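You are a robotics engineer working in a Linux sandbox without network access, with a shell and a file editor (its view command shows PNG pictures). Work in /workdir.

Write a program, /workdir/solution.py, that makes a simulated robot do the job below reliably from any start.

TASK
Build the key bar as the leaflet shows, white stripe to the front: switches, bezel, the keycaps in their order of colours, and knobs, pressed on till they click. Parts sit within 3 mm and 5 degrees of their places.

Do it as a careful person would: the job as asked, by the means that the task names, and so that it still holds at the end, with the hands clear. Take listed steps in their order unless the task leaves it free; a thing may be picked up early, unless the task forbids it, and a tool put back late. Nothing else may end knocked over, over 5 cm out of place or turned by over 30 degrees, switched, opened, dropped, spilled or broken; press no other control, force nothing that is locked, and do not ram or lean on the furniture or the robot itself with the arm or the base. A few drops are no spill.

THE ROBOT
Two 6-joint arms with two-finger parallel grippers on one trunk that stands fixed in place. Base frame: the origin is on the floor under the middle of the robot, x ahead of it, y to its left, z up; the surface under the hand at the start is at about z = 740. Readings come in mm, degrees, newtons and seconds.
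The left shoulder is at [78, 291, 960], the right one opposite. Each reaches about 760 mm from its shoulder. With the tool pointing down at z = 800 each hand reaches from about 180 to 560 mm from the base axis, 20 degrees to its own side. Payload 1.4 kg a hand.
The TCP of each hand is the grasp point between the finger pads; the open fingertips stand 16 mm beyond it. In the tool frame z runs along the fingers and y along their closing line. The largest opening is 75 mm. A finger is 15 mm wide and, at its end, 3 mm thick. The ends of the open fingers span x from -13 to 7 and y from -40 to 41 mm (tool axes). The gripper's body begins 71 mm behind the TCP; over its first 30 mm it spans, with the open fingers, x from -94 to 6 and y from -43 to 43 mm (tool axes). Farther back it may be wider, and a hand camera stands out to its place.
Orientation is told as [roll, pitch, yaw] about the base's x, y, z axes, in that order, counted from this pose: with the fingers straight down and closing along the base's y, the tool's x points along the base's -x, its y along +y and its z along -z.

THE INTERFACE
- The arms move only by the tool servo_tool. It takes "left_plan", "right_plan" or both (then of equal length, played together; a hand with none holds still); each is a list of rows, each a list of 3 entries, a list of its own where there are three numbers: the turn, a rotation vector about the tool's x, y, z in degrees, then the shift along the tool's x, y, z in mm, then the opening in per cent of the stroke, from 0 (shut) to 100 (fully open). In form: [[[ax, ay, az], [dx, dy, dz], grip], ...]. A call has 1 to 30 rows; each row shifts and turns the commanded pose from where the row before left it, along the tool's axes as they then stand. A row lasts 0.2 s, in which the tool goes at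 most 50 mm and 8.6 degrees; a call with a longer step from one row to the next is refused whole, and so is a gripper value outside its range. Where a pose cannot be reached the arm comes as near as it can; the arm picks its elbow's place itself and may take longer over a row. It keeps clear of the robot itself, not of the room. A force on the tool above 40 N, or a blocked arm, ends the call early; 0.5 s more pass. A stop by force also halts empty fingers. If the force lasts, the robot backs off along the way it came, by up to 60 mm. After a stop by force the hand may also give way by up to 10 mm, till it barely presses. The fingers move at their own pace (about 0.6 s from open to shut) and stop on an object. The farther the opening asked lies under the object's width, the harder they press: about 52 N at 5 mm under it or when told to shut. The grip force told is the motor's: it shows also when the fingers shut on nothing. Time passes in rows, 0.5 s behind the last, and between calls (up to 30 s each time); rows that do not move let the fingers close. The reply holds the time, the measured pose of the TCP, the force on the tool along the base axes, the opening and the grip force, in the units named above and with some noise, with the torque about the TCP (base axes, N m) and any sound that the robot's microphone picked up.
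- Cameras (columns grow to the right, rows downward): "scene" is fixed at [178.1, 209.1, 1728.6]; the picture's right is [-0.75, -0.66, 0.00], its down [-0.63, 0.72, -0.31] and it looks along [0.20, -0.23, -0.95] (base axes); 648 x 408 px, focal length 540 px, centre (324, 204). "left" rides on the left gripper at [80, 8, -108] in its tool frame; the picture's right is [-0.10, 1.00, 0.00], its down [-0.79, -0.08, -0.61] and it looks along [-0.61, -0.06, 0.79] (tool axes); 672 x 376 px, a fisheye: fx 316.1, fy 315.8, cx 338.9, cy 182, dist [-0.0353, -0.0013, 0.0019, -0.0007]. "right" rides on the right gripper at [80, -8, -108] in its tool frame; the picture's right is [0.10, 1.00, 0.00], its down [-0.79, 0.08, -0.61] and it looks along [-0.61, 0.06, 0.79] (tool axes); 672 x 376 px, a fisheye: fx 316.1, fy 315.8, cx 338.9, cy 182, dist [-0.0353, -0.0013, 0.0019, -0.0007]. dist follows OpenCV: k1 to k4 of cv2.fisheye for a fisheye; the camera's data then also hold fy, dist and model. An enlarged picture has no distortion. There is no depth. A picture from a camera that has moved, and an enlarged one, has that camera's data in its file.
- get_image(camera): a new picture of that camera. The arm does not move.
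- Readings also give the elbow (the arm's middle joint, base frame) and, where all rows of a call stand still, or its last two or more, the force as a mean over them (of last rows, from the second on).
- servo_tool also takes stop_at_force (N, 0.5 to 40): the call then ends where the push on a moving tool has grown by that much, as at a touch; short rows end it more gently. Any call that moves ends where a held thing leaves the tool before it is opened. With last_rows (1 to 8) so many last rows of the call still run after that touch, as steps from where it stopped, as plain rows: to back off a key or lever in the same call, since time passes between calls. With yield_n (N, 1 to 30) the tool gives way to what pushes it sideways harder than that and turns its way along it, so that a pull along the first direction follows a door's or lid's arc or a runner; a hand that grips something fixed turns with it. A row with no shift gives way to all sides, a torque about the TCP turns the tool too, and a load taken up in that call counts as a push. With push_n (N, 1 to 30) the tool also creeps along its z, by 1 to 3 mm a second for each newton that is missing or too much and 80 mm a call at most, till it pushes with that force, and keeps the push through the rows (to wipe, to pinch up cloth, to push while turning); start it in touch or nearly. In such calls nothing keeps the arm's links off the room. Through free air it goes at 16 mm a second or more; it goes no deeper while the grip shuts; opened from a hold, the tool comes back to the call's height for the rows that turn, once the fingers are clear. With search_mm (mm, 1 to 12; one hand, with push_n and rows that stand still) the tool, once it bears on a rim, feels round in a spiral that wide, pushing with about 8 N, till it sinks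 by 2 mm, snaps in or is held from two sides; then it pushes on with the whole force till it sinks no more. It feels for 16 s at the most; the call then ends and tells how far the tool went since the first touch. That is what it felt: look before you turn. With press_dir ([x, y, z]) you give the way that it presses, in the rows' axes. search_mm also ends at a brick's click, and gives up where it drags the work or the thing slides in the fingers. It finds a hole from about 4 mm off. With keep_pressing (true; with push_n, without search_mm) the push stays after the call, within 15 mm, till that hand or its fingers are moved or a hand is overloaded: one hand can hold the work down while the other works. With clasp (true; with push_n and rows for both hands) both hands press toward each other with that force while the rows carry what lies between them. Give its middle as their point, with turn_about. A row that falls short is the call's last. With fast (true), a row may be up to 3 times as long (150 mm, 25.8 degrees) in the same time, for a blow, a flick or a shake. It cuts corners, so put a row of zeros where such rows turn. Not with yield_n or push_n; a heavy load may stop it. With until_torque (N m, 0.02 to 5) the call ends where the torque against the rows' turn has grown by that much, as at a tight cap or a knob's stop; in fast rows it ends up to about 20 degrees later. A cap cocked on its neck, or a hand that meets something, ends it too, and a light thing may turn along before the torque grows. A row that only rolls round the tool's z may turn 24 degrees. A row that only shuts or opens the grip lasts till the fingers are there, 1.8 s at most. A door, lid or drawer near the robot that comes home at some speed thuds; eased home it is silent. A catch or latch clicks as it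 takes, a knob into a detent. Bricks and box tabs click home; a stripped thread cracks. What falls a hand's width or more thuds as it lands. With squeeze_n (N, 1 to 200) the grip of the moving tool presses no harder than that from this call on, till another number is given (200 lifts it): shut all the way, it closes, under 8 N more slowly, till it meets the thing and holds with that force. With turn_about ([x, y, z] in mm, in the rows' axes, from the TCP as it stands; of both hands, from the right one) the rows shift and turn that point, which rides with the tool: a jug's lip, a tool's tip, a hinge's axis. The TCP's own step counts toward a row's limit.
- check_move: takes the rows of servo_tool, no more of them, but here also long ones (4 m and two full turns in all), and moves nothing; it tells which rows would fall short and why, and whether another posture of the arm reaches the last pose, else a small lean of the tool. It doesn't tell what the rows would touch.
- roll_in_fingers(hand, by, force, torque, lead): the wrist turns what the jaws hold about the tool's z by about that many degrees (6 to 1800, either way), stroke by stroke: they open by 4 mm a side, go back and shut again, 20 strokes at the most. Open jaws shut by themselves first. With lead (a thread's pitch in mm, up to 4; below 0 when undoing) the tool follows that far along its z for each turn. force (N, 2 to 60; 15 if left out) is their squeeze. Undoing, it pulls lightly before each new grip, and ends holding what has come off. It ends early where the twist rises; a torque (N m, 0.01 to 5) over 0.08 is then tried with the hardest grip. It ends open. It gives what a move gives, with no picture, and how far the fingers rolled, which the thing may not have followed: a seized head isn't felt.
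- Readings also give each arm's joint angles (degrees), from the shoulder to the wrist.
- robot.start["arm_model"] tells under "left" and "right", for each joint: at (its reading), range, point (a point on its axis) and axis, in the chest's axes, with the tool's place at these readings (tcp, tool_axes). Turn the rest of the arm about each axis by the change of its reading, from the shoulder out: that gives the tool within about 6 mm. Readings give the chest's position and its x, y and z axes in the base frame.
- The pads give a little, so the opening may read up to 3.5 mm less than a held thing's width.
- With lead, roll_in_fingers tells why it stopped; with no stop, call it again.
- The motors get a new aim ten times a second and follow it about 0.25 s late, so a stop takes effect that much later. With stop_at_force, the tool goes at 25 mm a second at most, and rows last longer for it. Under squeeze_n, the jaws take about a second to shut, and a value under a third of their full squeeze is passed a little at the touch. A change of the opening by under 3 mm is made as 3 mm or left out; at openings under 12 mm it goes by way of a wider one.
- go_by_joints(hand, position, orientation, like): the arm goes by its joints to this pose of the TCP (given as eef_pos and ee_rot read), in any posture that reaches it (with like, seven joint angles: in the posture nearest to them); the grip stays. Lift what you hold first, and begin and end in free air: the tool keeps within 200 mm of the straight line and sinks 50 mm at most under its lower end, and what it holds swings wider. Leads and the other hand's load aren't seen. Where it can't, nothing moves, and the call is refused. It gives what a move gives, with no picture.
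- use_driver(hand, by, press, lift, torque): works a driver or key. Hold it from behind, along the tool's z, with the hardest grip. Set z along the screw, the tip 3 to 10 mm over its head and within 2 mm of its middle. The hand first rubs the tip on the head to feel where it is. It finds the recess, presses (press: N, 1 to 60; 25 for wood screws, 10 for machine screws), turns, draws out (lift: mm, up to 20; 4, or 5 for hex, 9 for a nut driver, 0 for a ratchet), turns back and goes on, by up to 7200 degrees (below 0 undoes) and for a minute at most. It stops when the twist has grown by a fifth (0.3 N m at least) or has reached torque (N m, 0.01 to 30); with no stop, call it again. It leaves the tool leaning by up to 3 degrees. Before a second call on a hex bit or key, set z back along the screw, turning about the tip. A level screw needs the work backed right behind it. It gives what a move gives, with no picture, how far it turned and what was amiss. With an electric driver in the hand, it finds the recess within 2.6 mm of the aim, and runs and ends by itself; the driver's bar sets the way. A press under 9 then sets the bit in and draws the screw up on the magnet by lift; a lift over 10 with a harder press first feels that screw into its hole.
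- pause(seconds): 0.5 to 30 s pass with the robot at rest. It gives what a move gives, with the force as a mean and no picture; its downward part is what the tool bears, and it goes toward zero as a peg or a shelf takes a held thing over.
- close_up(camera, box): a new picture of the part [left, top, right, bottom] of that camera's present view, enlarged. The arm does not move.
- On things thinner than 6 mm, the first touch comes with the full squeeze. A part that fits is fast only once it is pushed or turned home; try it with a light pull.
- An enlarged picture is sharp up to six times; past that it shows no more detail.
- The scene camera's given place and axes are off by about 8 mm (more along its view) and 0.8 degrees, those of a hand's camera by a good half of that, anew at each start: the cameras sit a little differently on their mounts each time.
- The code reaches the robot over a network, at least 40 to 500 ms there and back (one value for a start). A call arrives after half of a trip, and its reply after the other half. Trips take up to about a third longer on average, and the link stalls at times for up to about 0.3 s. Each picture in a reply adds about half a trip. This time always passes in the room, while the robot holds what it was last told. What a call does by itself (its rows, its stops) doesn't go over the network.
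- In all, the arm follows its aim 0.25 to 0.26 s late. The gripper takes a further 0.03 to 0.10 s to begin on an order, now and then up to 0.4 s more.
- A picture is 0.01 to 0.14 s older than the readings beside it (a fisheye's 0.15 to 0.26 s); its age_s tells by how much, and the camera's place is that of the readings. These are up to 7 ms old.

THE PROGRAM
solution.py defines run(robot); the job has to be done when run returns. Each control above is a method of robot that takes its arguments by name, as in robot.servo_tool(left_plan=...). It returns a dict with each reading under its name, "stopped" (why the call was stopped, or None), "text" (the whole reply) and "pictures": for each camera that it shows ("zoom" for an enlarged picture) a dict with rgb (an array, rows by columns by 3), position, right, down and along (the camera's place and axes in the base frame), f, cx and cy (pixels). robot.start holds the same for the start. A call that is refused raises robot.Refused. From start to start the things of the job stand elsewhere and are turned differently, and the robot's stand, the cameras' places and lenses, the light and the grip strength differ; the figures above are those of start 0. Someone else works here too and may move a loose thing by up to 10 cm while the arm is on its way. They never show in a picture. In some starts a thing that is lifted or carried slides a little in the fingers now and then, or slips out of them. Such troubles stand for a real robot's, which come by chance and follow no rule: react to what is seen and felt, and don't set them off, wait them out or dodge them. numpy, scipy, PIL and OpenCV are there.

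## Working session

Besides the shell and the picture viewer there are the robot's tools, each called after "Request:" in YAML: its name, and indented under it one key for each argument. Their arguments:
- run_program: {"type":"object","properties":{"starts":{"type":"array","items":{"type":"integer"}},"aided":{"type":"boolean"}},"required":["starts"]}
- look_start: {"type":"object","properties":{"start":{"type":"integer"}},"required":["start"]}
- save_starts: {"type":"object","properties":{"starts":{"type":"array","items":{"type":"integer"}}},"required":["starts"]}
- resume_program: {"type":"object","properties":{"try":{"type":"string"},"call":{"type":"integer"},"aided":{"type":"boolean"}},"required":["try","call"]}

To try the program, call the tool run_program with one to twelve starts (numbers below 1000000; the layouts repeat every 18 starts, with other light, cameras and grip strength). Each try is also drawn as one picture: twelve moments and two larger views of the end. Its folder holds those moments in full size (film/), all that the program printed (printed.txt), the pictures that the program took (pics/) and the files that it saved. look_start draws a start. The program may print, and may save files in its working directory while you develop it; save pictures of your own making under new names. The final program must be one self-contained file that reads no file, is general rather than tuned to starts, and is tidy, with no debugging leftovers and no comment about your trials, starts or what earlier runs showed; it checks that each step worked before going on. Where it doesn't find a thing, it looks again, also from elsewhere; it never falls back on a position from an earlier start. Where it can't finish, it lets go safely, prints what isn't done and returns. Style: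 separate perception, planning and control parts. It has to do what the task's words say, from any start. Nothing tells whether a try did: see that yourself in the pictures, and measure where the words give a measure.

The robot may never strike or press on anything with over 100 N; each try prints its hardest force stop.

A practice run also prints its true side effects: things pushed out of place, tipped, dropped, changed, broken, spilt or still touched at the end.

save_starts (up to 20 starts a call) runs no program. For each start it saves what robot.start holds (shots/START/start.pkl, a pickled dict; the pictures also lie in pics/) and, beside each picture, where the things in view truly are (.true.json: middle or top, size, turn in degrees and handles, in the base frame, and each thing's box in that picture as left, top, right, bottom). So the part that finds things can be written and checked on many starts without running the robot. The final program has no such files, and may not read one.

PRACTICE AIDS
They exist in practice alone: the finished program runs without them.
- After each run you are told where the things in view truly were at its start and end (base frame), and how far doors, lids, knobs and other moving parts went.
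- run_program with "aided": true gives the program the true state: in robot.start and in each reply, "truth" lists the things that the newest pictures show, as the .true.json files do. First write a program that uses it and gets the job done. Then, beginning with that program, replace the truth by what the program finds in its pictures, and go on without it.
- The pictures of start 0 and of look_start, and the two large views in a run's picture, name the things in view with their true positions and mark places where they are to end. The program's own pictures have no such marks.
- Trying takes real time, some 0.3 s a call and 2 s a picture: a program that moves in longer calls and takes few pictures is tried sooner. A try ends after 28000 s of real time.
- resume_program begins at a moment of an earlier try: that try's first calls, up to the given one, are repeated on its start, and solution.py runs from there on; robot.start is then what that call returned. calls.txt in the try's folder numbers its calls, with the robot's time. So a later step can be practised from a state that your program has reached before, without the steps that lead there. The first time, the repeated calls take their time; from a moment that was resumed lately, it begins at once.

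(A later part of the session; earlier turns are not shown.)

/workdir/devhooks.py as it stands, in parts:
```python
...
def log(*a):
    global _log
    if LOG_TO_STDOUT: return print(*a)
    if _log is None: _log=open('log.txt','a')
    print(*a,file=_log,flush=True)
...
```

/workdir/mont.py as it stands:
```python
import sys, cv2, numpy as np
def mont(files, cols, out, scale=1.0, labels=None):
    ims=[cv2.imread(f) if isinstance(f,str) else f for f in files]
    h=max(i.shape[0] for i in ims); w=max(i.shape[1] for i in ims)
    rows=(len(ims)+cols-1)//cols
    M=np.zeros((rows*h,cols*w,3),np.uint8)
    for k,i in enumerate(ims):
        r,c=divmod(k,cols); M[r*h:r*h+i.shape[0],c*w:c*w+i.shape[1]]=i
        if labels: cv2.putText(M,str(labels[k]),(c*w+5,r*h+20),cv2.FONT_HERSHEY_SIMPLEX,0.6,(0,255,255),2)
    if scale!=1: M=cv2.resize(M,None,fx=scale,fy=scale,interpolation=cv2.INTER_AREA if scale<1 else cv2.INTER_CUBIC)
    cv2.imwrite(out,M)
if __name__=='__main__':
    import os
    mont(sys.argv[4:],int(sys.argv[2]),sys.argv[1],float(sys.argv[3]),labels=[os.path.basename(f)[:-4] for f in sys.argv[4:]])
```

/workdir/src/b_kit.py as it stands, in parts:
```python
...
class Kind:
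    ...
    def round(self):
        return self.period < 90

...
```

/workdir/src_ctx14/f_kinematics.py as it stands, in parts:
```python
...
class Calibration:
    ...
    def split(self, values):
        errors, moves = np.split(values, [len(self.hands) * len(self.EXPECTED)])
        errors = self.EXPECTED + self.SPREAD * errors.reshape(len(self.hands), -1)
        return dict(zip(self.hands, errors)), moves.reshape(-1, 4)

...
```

```bash
cd /workdir; cat > /tmp/h.py <<'EOF'
import glob,re,numpy as np
files=[]
for f in sorted(glob.glob('runs/05[0-9]_*/log.txt')+glob.glob('runs/06*/log.txt')):
    L=open(f).read().splitlines(); seen=[]
    for i,l in enumerate(L):
        m=re.match(r'\s+seen \[\s*([-\d.]+)\s+([-\d.]+)\s*\] \S+ .*-> (.*) ([\d.]+) (\d+) (\d+)$',l)
        if m and m.group(3)!='None': seen.append((float(m.group(1)),float(m.group(2)),m.group(3),float(m.group(4)),int(m.group(5)),int(m.group(6)),L[i+1].split()[-1]))
        if l.startswith('SEAT'): seen=[]
        m=re.match(r'THING (.*?) \[(.*?)\].*tilt (\S+) (\S+)',l)
        if m and m.group(1) not in('case','bezel'):
            x,y,z=map(float,m.group(2).split())
            s=[q for q in seen if q[2]==m.group(1) and np.hypot(q[0]-x,q[1]-y)<45]
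            best=max([q[3] for q in s],default=0)
            if best<0.8 and m.group(1)!='switch' or best<0.7:
                print(f[5:-8],l[6:90],[(q[3],q[4],q[5],q[6]) for q in s]); files+=[f[:-7]+q[6]+'.jpg' for q in s[:1]]
open('/tmp/files','w').write(' '.join(dict.fromkeys(files)))
EOF
python3 /tmp/h.py | cut -c1-220; python3 mont.py view/a.png 6 0.45 $(cat /tmp/files | cut -d' ' -f1-24)
```

```text
051_start103 white keycap [ 510.75 -183.82  740.  ] yaw 1.6 tilt 0.0 740.0 [(0.75, 67, 1, '196_seen'), (0.79, 75, 1, '203_seen')]
051_start103 switch [484.74 164.4  748.86] yaw 127.3 tilt 99.9 740.0 [(0.56, 86, 81, '202_seen'), (0.61, 79, 100, '210_seen'), (0.63, 93, 95, '213_seen'), (0.64, 95, 91, '217_seen')]
051_start70 knob [ 726.53 -142.05  740.  ] yaw 171.5 tilt 0.0 740.0 [(0.76, 123, 1, '086_seen'), (0.76, 124, 2, '093_seen'), (0.79, 128, 1, '102_seen')]
051_start74 knob [ 613.37 -225.45  740.  ] yaw 179.0 tilt 0.0 740.0 [(0.78, 128, 2, '072_seen'), (0.75, 109, 4, '077_seen')]
051_start77 knob [ 578.13 -252.95  740.  ] yaw 179.1 tilt 0.0 740.0 [(0.75, 119, 3, '053_seen'), (0.76, 123, 3, '062_seen')]
051_start77 switch [ 341.1  -265.92  748.02] yaw 41.0 tilt 87.8 740.0 [(0.56, 50, 88, '083_seen')]
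051_start77 knob [ 576.2 -251.2  740. ] yaw 179.9 tilt 0.0 740.0 [(0.75, 119, 3, '053_seen'), (0.76, 123, 3, '062_seen'), (0.71, 117, 0, '108_seen'), (0.77, 123, 0, '118_seen')]
051_start79 switch [395.53 246.47 748.01] yaw -120.2 tilt 86.2 740.0 [(0.63, 94, 96, '014_seen'), (0.6, 88, 87, '047_seen'), (0.69, 89, 87, '081_seen')]
051_start81 knob [ 575.05 -238.58  740.  ] yaw -174.9 tilt 0.0 740.0 [(0.79, 129, 1, '059_seen'), (0.78, 127, 2, '072_seen')]
051_start81 knob [ 575.73 -303.04  740.  ] yaw 177.5 tilt 0.0 740.0 [(0.78, 126, 1, '058_seen'), (0.77, 125, 2, '071_seen')]
051_start84 switch [658.31 -65.89 749.69] yaw -98.6 tilt 135.7 740.0 [(0.64, 88, 136, '402_seen')]
054_start1003 switch [407.62 216.5  753.83] yaw 75.7 tilt 96.4 745.7155245738119 [(0.66, 72, 96, '053_seen'), (0.67, 68, 96, '089_seen')]
054_start77 knob [ 578.05 -253.19  740.  ] yaw 175.5 tilt 0.0 740.0 [(0.77, 124, 3, '054_seen'), (0.77, 126, 3, '062_seen')]
054_start77 switch [ 340.77 -264.66  747.77] yaw 2.7 tilt 86.7 740.0 [(0.55, 49, 86, '083_seen'), (0.6, 52, 87, '084_seen')]
054_start77 switch [ 340.4  -286.72  747.84] yaw -12.7 tilt 86.6 740.0 [(0.55, 49, 86, '083_seen'), (0.6, 52, 87, '084_seen')]
054_start77 knob [ 578.52 -252.21  740.  ] yaw -178.3 tilt 0.0 740.0 [(0.77, 124, 3, '054_seen'), (0.77, 126, 3, '062_seen'), (0.76, 124, 0, '134_seen'), (0.77, 123, 0, '137_seen')]
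054_start79 switch [396.4  247.72 748.  ] yaw -120.6 tilt 86.5 740.0 [(0.59, 95, 88, '013_seen'), (0.58, 83, 86, '046_seen'), (0.65, 84, 87, '081_seen')]
054_start94 knob [ 562.12 -130.57  740.  ] yaw 175.9 tilt 0.0 740.0 [(0.77, 128, 0, '294_seen'), (0.78, 127, 0, '305_seen')]
054_start94 knob [573.85 -76.95 740.  ] yaw -172.7 tilt 0.0 740.0 [(0.75, 118, 1, '297_seen'), (0.76, 124, 1, '306_seen')]
054_start94 knob [575.68 -77.36 740.  ] yaw -41.3 tilt 0.0 740.0 [(0.77, 126, 0, '338_seen'), (0.76, 121, 0, '345_seen')]
055_start113 knob [641.09 -75.26 740.  ] yaw -155.5 tilt 0.0 740.0 [(0.77, 124, 0, '223_seen'), (0.77, 126, 0, '225_seen')]
055_start115 switch [241.63  69.68 748.89] yaw 76.4 tilt 87.7 740.0 [(0.57, 81, 87, '060_seen')]
055_start117 knob [ 576.74 -301.21  740.  ] yaw 177.0 tilt 0.0 740.0 [(0.77, 124, 1, '052_seen'), (0.78, 128, 1, '064_seen')]
056_start114 white keycap [ 549.63 -161.61  740.  ] yaw -98.5 tilt 0.0 740.0 [(0.57, 50, 3, '030_seen'), (0.69, 70, 3, '055_seen'), (0.7, 60, 2, '060_seen'), (0.72, 65, 2, '071_seen')]
056_start118 knob [651.13 -71.72 740.  ] yaw -147.1 tilt 0.0 740.0 [(0.78, 124, 0, '273_seen'), (0.76, 122, 0, '276_seen')]
056_start119 white keycap [ 296.49 -184.59  740.  ] yaw -109.8 tilt 0.0 740.0 [(0.69, 62, 3, '181_seen'), (0.7, 65, 3, '190_seen'), (0.75, 59, 12, '199_seen')]
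056_start119 knob [ 500.77 -126.56  740.  ] yaw -57.0 tilt 0.0 740.0 [(0.78, 126, 1, '182_seen'), (0.78, 127, 0, '191_seen')]
056_start120 knob [ 411.75 -123.99  748.32] yaw 48.8 tilt 49.6 740.0 [(0.68, 88, 50, '106_seen')]
056_start120 switch [ 657.65 -405.61  750.14] yaw -107.3 tilt 137.5 740.0 [(0.63, 88, 138, '116_seen')]
056_start123 white keycap [ 442.39 -267.25  740.  ] yaw 176.6 tilt 0.0 740.0 [(0.72, 62, 2, '062_seen'), (0.67, 60, 2, '072_seen'), (0.76, 62, 2, '089_seen')]
056_start131 knob [642.39 -72.53 740.  ] yaw -166.6 tilt 0.0 740.0 [(0.77, 123, 3, '043_seen'), (0.78, 122, 3, '073_seen'), (0.73, 93, 3, '082_seen')]
056_start135 knob [ 577.57 -300.79  740.  ] yaw 175.8 tilt 0.0 740.0 [(0.79, 127, 1, '056_seen'), (0.76, 123, 2, '065_seen')]
057_start126 knob [603.16 -80.87 740.  ] yaw -65.4 tilt 0.0 740.0 [(0.77, 127, 1, '384_seen'), (0.79, 124, 1, '392_seen')]
057_start126 knob [ 230.68 -149.94  750.93] yaw 8.5 tilt 89.0 740.0 [(0.6, 48, 89, '396_seen')]
057_start139 switch [407.74 213.83 748.13] yaw -116.5 tilt 81.8 740.0 [(0.6, 92, 92, '010_seen'), (0.56, 90, 82, '055_seen'), (0.59, 84, 82, '088_seen')]
057_start149 knob [ 577.4  -254.78  740.  ] yaw 175.3 tilt 0.0 740.0 [(0.76, 123, 3, '054_seen'), (0.74, 121, 3, '064_seen')]
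057_start151 knob [645.99 -86.83 740.  ] yaw -148.3 tilt 0.0 740.0 [(0.79, 126, 1, '179_seen'), (0.78, 127, 0, '182_seen')]
057_start151 knob [646.09 -87.68 740.  ] yaw -165.5 tilt 0.0 740.0 [(0.73, 119, 0, '258_seen'), (0.78, 126, 0, '260_seen')]
057_start153 knob [ 575.51 -238.13  740.  ] yaw 179.2 tilt 0.0 740.0 [(0.79, 127, 1, '066_seen'), (0.76, 123, 2, '080_seen')]
057_start153 switch [ 607.27 -305.83  748.  ] yaw -92.6 tilt 73.5 740.0 [(0.58, 97, 74, '209_seen')]
057_start153 knob [ 574.46 -237.27  740.  ] yaw -176.4 tilt 0.0 740.0 [(0.78, 127, 1, '350_seen'), (0.79, 130, 1, '360_seen')]
057_start153 knob [ 575.62 -301.23  740.  ] yaw -173.8 tilt 0.0 740.0 [(0.76, 123, 1, '351_seen'), (0.74, 120, 1, '361_seen')]
057_start167 knob [ 580.37 -253.13  740.  ] yaw -8.3 tilt 0.0 740.0 [(0.79, 127, 3, '056_seen'), (0.79, 128, 3, '065_seen')]
057_start167 knob [641.87 -74.33 740.  ] yaw -154.1 tilt 0.0 740.0 [(0.77, 124, 0, '228_seen'), (0.78, 126, 0, '230_seen')]
057_start167 knob [ 579.98 -256.33  740.  ] yaw 178.8 tilt 0.0 740.0 [(0.78, 126, 1, '290_seen'), (0.76, 126, 0, '296_seen')]
057_start171 knob [ 576.4  -301.77  740.  ] yaw 176.6 tilt 0.0 740.0 [(0.79, 129, 1, '059_seen'), (0.79, 128, 2, '072_seen')]
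057_start171 knob [ 575.55 -237.39  740.  ] yaw -1.5 tilt 0.0 740.0 [(0.78, 126, 1, '060_seen'), (0.76, 122, 1, '073_seen')]
059_start126 knob [249.61 -91.8  751.06] yaw 28.3 tilt 90.5 740.0 [(0.66, 52, 90, '087_seen')]
062_start182 white keycap [ 401.58 -298.96  740.  ] yaw -92.7 tilt 0.0 740.0 [(0.76, 62, 2, '057_seen'), (0.69, 60, 1, '068_seen'), (0.73, 55, 2, '093_seen')]
062_start182 knob [ 611.97 -226.03  740.  ] yaw -6.4 tilt 0.0 740.0 [(0.76, 124, 2, '058_seen'), (0.78, 128, 2, '074_seen')]
062_start182 white keycap [ 403.32 -300.58  740.  ] yaw 176.7 tilt 0.0 740.0 [(0.71, 71, 16, '238_seen'), (0.68, 61, 1, '248_seen'), (0.77, 57, 0, '260_seen')]
062_start186 white keycap [ 549.85 -163.59  740.  ] yaw -98.5 tilt 0.0 740.0 [(0.55, 49, 2, '034_seen'), (0.72, 72, 4, '058_seen'), (0.72, 60, 3, '063_seen')]
062_start187 switch [393.34 250.25 747.92] yaw -77.6 tilt 82.7 740.0 [(0.6, 85, 83, '098_seen'), (0.67, 90, 99, '130_seen')]
062_start187 knob [645.78 -83.89 740.  ] yaw -150.4 tilt 0.0 740.0 [(0.73, 118, 0, '251_seen'), (0.77, 123, 0, '253_seen')]
062_start187 switch [391.76 245.52 748.26] yaw 106.1 tilt 97.7 740.0 [(0.61, 69, 98, '220_seen')]
062_start187 knob [644.55 -83.89 740.  ] yaw -150.3 tilt 0.0 740.0 [(0.76, 123, 0, '315_seen'), (0.71, 114, 0, '318_seen')]
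062_start188 white keycap [ 574.62 -249.42  740.  ] yaw -20.7 tilt 0.0 740.0 [(0.71, 69, 1, '053_seen'), (0.75, 67, 2, '066_seen')]
062_start188 knob [295.58   4.38 750.92] yaw 65.2 tilt 87.5 740.0 [(0.73, 59, 88, '436_seen')]
062_start188 knob [310.55  34.04 751.21] yaw 54.2 tilt 91.0 740.0 [(0.73, 59, 88, '436_seen'), (0.66, 54, 91, '551_seen')]
062_start189 knob [ 580.66 -299.46  740.  ] yaw -17.0 tilt 0.0 740.0 [(0.72, 116, 1, '052_seen'), (0.78, 128, 1, '061_seen')]
065_start188 knob [446.31 142.47 748.68] yaw -0.2 tilt 52.6 740.0 [(0.68, 90, 53, '038_seen')]
```

View /workdir/view/a.png

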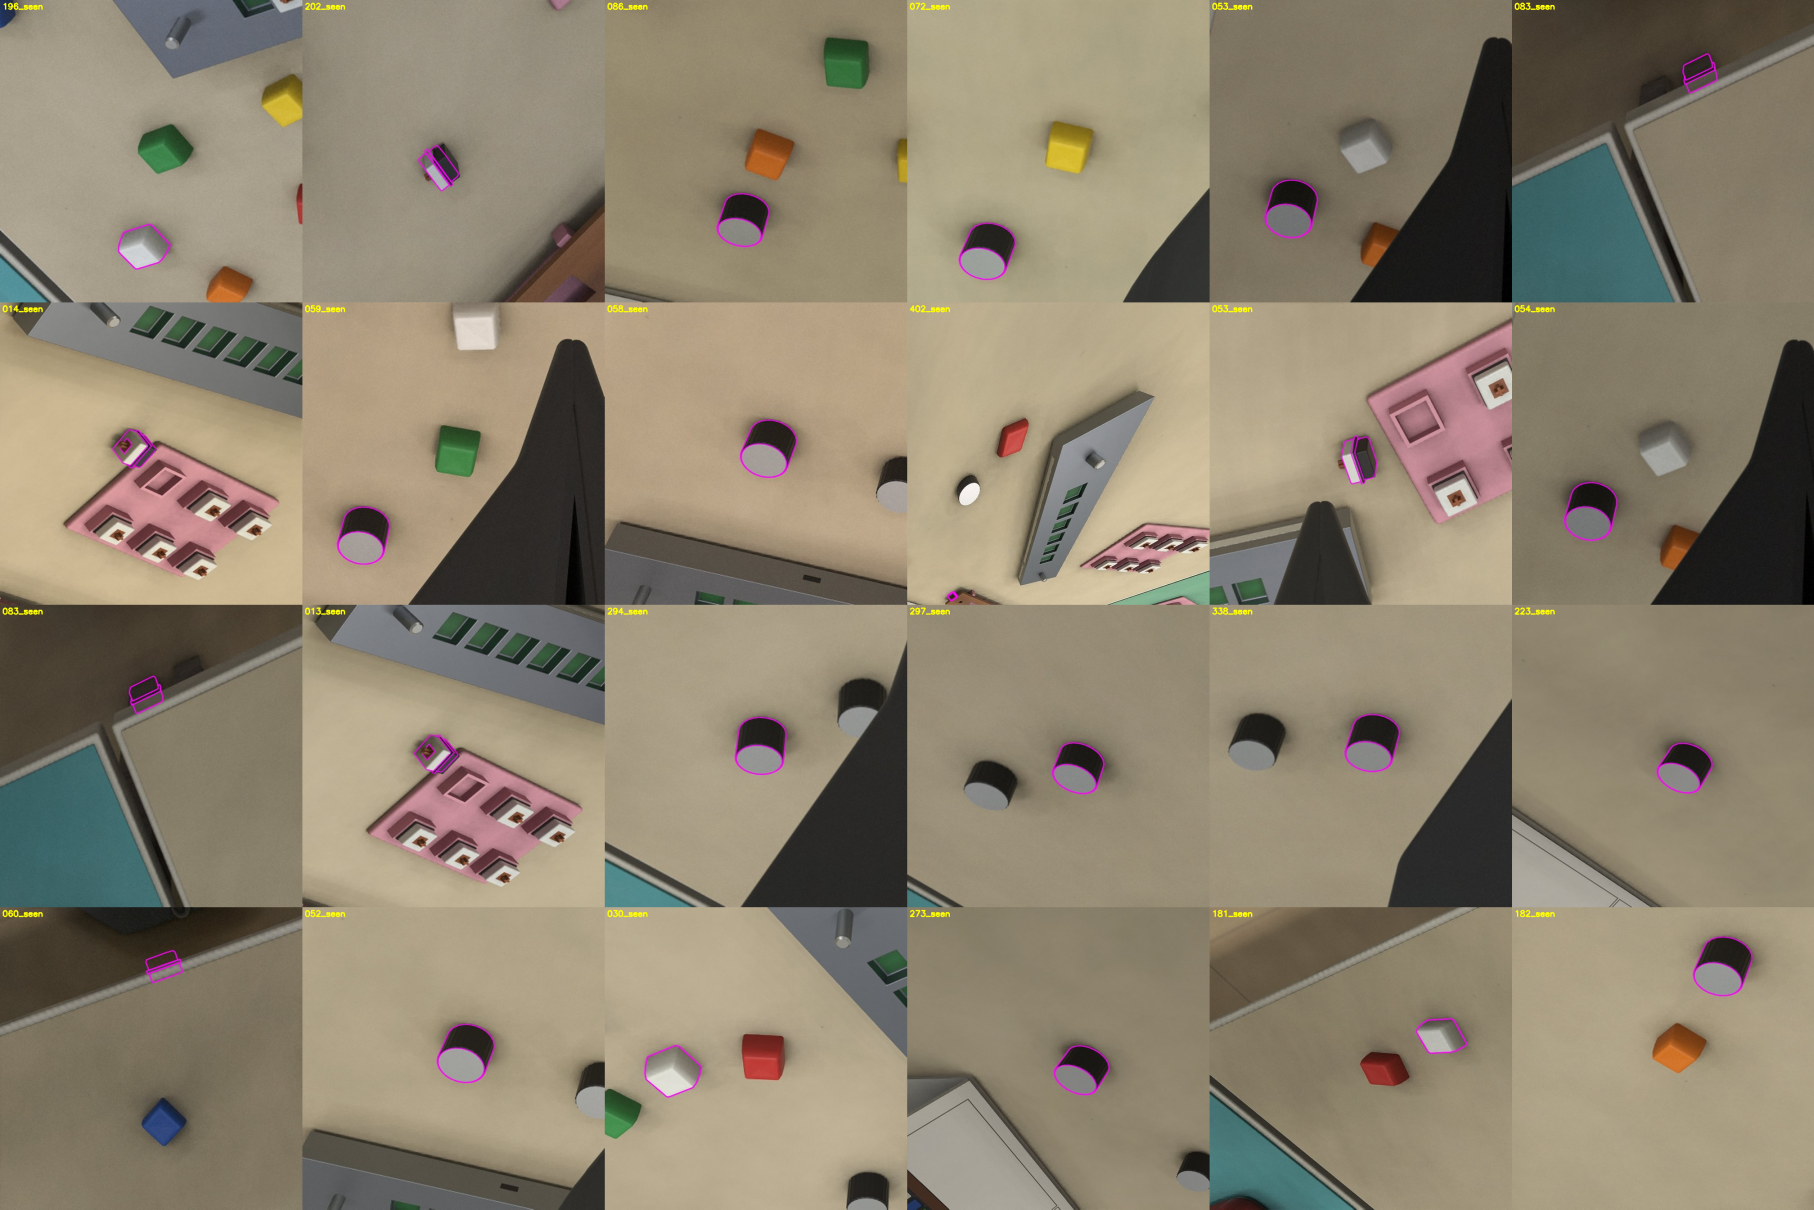

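```bash
cd /workdir; cat > /tmp/h.py <<'EOF'
import glob,re,collections,numpy as np
d=collections.defaultdict(list)
for f in sorted(glob.glob('runs/05[0-9]_*/log.txt')+glob.glob('runs/06*/log.txt')):
    n=int(f.split('start')[1].split('/')[0])%18
    for l in open(f):
        if l.startswith('   edge'): d[n].append(tuple(map(float,l.split()[1:3])))
for n in sorted(d):
    a=np.array(d[n]); print(n,len(a),'clear',np.percentile(a[:,0],[0,50,100]).round(2),'edge',np.percentile(a[:,1],[0,10,50,90,100]).round())
EOF
python3 /tmp/h.py; cat src/d_topview.py | sed -n 60,170p
```

```text
0 14 clear [0.15 0.16 0.18] edge [249. 250. 251. 257. 257.]
1 5 clear [0.15 0.15 0.15] edge [248. 248. 248. 250. 250.]
2 6 clear [0.2 0.2 0.2] edge [292. 292. 295. 295. 296.]
3 4 clear [0.2 0.2 0.2] edge [296. 297. 300. 301. 301.]
4 9 clear [0.14 0.15 0.16] edge [251. 251. 252. 254. 254.]
5 13 clear [0.2 0.2 0.2] edge [346. 347. 348. 350. 351.]
6 3 clear [0.2 0.2 0.2] edge [349. 349. 351. 351. 351.]
7 13 clear [0.14 0.15 0.16] edge [247. 248. 251. 251. 253.]
8 30 clear [0.2 0.2 0.2] edge [330. 332. 332. 337. 337.]
9 12 clear [0.2 0.2 0.2] edge [334. 337. 337. 341. 342.]
10 5 clear [0.2 0.2 0.2] edge [349. 349. 350. 351. 352.]
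11 5 clear [0.15 0.15 0.16] edge [243. 244. 245. 247. 247.]
12 14 clear [0.2 0.2 0.2] edge [327. 327. 330. 330. 330.]
13 13 clear [0.19 0.2  0.2 ] edge [286. 287. 288. 290. 290.]
14 2 clear [0.14 0.14 0.14] edge [260. 260. 262. 263. 263.]
15 4 clear [0.07 0.1  0.1 ] edge [202. 202. 202. 204. 204.]
16 3 clear [0.2 0.2 0.2] edge [346. 346. 347. 348. 348.]
17 2 clear [0.15 0.15 0.15] edge [245. 245. 247. 248. 248.]

def footprint(*groups):
    """The cells under the convex outline of each group of points."""
    mask = np.zeros(GRID.shape[:2], np.uint8)
    for points in groups:
        cv2.fillConvexPoly(mask, cv2.convexHull(np.stack(cells_of(points)[::-1], -1).astype(np.int32)), 1)
    return mask > 0


def regions(mask, smallest, largest=np.inf):
    """The mask's connected parts of such an area, each as a mask."""
    _, labels, boxes, _ = cv2.connectedComponentsWithStats(mask.astype(np.uint8))
    areas = boxes[1:, 4] * CELL ** 2
    return [labels == 1 + index for index in np.flatnonzero((areas > smallest) & (areas < largest))]


def rectangle_round(mask):
    """The centre, the sides and the angle of the smallest rectangle round the mask's cells."""
    return cv2.minAreaRect(GRID[mask][:, :2].astype(np.float32))


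def outward_of(mask):
    """The cells that lie beside the mask's or farther from the robot's midline."""
    mask = cv2.dilate(mask.astype(np.uint8), np.ones((121, 9), np.uint8)) > 0
    right, left = np.split(mask, [cells_of((0, 0))[1]], axis=1)
    return np.hstack([np.maximum.accumulate(right[:, ::-1], 1)[:, ::-1], np.maximum.accumulate(left, 1)])


@dataclass
class Patch:
    """A patch of colour: the rectangle round it with its -y side to the front, the height of what it
    lies on, and what it could be."""
    pose: np.ndarray
    size: np.ndarray
    support: float
    kinds: list


class TopView:
    """A picture laid flat on the table, with a mask for each hue."""

    def __init__(self, picture, blockers):
        pixels = picture.project(GRID)
        coarse = GRID[::4, ::4]
        free = unhidden(picture.eye, coarse.reshape(-1, 3), blockers).reshape(coarse.shape[:2])
        hidden = np.kron(~free, np.ones((4, 4), bool))[:GRID.shape[0], :GRID.shape[1]]
        slant = np.linalg.norm(GRID - picture.eye, axis=2) / (picture.eye[2] - TABLE)
        self.seen, self.steep = picture.contains(pixels) & (slant < 2.1) & ~grown(hidden, 12), slant < 1.55
        values = tints(sample(picture.rgb, pixels))
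        self.tints = values - mat_tint(values[self.seen])
        self.masks = {name: mask & self.seen for name, mask in hue_masks(self.tints[..., :2]).items()}
        brightness = self.tints[..., 2]
        self.masks["dark"] = self.mask("grey", "mat") & (brightness < -0.9)
        self.masks["white"] = self.masks["grey"] & (brightness > -0.12)
        self.masks["mat"] &= ~self.masks["dark"]
        self.masks["grey"] &= ~self.mask("dark", "white")
        self.foreign = outward_of(smoothed(smoothed(self.mask("mint", "teal"), 0, 16), 90, 40))
        sheets = regions(smoothed(smoothed(self.masks["white"], 6, 28), 80, 40), 3000)
        self.paper = footprint(*(GRID[sheet] for sheet in sheets if min(rectangle_round(sheet)[1]) > 64))

    def mask(self, *names):
        return np.any([self.masks[name] for name in names], axis=0)

    def patches(self, mask, smallest, largest, kinds):
        """The mask's patches of such an area, but none on the leaflet or on a neighbouring mat."""
        elsewhere, found = self.foreign | grown(self.paper, 15) | (np.abs(GRID[..., 0] - 520) > 290), []
        for inside in regions(mask, smallest, largest):
            centre, size, angle = rectangle_round(inside)
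            along = STRIPE_TO_FRONT + wrapped(angle + 90 * (size[1] > size[0]) - STRIPE_TO_FRONT, 180)
            pose = make_pose((*centre, TABLE + 6), (0, 0, along))
            pink = max(self.masks["pink"][cells_of(carry(pose, circle(radius, 0)))].mean() for radius in (8, 16))
            if elsewhere[inside].mean() < 0.3:
                found.append(Patch(pose, np.sort(size)[::-1], HOLDER if pink > 0.35 else TABLE, kinds))
        return found

    def bars(self, mask, kind):
        """The mask's patches that have about the size of a long part."""
        patches = self.patches(smoothed(smoothed(mask, 3, 5), 26, 28), 6000, 26000, [kind])
        return [patch for patch in patches if 185 < patch.size[0] < 290 and patch.size[1] < 130]

    def candidates(self, covered, thorough):
        """Patches that could be parts; `covered` tells whether the bezel lies on the case, whose top may shine."""
        case = self.mask("brown", "grey", "dark", *CAPS) if covered else self.masks["grey"]
        shine = smoothed(self.masks["white"], 0, 8) & ~grown(self.paper, 15)
        found = self.bars(case, CASE) or self.bars(case | shine, CASE)
        found += [] if covered else self.bars(self.masks["brown"], BEZEL)
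        pale = (self.mask("white", "dark") | self.masks["grey"] & grown(self.masks["white"], 6)) & ~grown(self.paper, 9)
        pale &= thorough | ~footprint(*(carry(patch.pose, rectangle(*patch.size + 6, 0)) for patch in found))
        for colour in set(CAPS) - {"white"}:
            found += self.patches(smoothed(self.masks[colour], 3, 7), 120, 1200, [CAPS[colour]])
        near_white = grown(smoothed(self.masks["white"], 0, 3), 14) & self.steep
        return found + [patch for patch in self.patches(smoothed(pale, 8, 8), 110, 1500, [SWITCH, KNOB, CAPS["white"]])
                        if patch.size[0] < 60 and (thorough or near_white[cells_of(patch.pose[:3, 3])])]

    def front_edge(self):
        """How clearly the table's bright front edge shows, and how far ahead it lies for each column."""
        light = cv2.GaussianBlur(self.tints[..., 2], (0, 0), 1.0)
        drop = np.where(self.seen & np.roll(self.seen, 5, 0), np.clip(light - np.roll(light, 5, 0), -0.1, 0.2), 0)
        columns = np.flatnonzero(np.abs(GRID[0, :, 1]) < 400)[::3]
        rows = np.flatnonzero((GRID[:, 0, 0] > 200) & (GRID[:, 0, 0] < 460))
        slopes = np.tan(np.radians(np.arange(-6, 6.1, 0.5)))
        lifts = np.round(slopes[:, None] * GRID[0, columns, 1] / CELL).astype(int)
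        scores = drop[np.maximum(rows[None, :, None] + lifts[:, None], 0), columns].mean(2)
        slope, row = np.unravel_index(scores.argmax(), scores.shape)
        return float(scores.max()), GRID[rows[row], 0, 0] + slopes[slope] * GRID[0, :, 1]
```

```bash
cd /workdir && ls src && wc -l src/*.py && cat build.py && grep -n "front_edge" src/*.py
```

```text
a_geometry.py
b_kit.py
c_vision.py
d_topview.py
e_things.py
f_kinematics.py
g_planner.py
h_hand.py
i_job.py
   144 src/a_geometry.py
   270 src/b_kit.py
   236 src/c_vision.py
   164 src/d_topview.py
   450 src/e_things.py
   182 src/f_kinematics.py
   337 src/g_planner.py
   237 src/h_hand.py
   532 src/i_job.py
  2552 total
import sys,glob
text='\n\n'.join(open(f).read().strip('\n')+'\n' for f in sorted(glob.glob('/workdir/src/*.py')))
if 'final' in sys.argv: text=''.join(l for l in text.splitlines(True) if not l.rstrip().endswith('#DEV'))
else:
    text+='\n\n'+open('/workdir/devhooks.py').read()
    for a in sys.argv[1:]: text+='\n'+open(a).read()
open('/workdir/solution.py','w').write(text); compile(text,'solution.py','exec'); print(len(text.splitlines()),'lines')
src/d_topview.py:154:    def front_edge(self):
src/e_things.py:329:            edges.append(top.front_edge())
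src/e_things.py:343:        self.ground = smoothed(seen, 30, 0) & ~grown(foreign, 10) & (GRID[..., 0] > self.front_edge(edges) + 5)
src/e_things.py:416:    def front_edge(self, edges):
```

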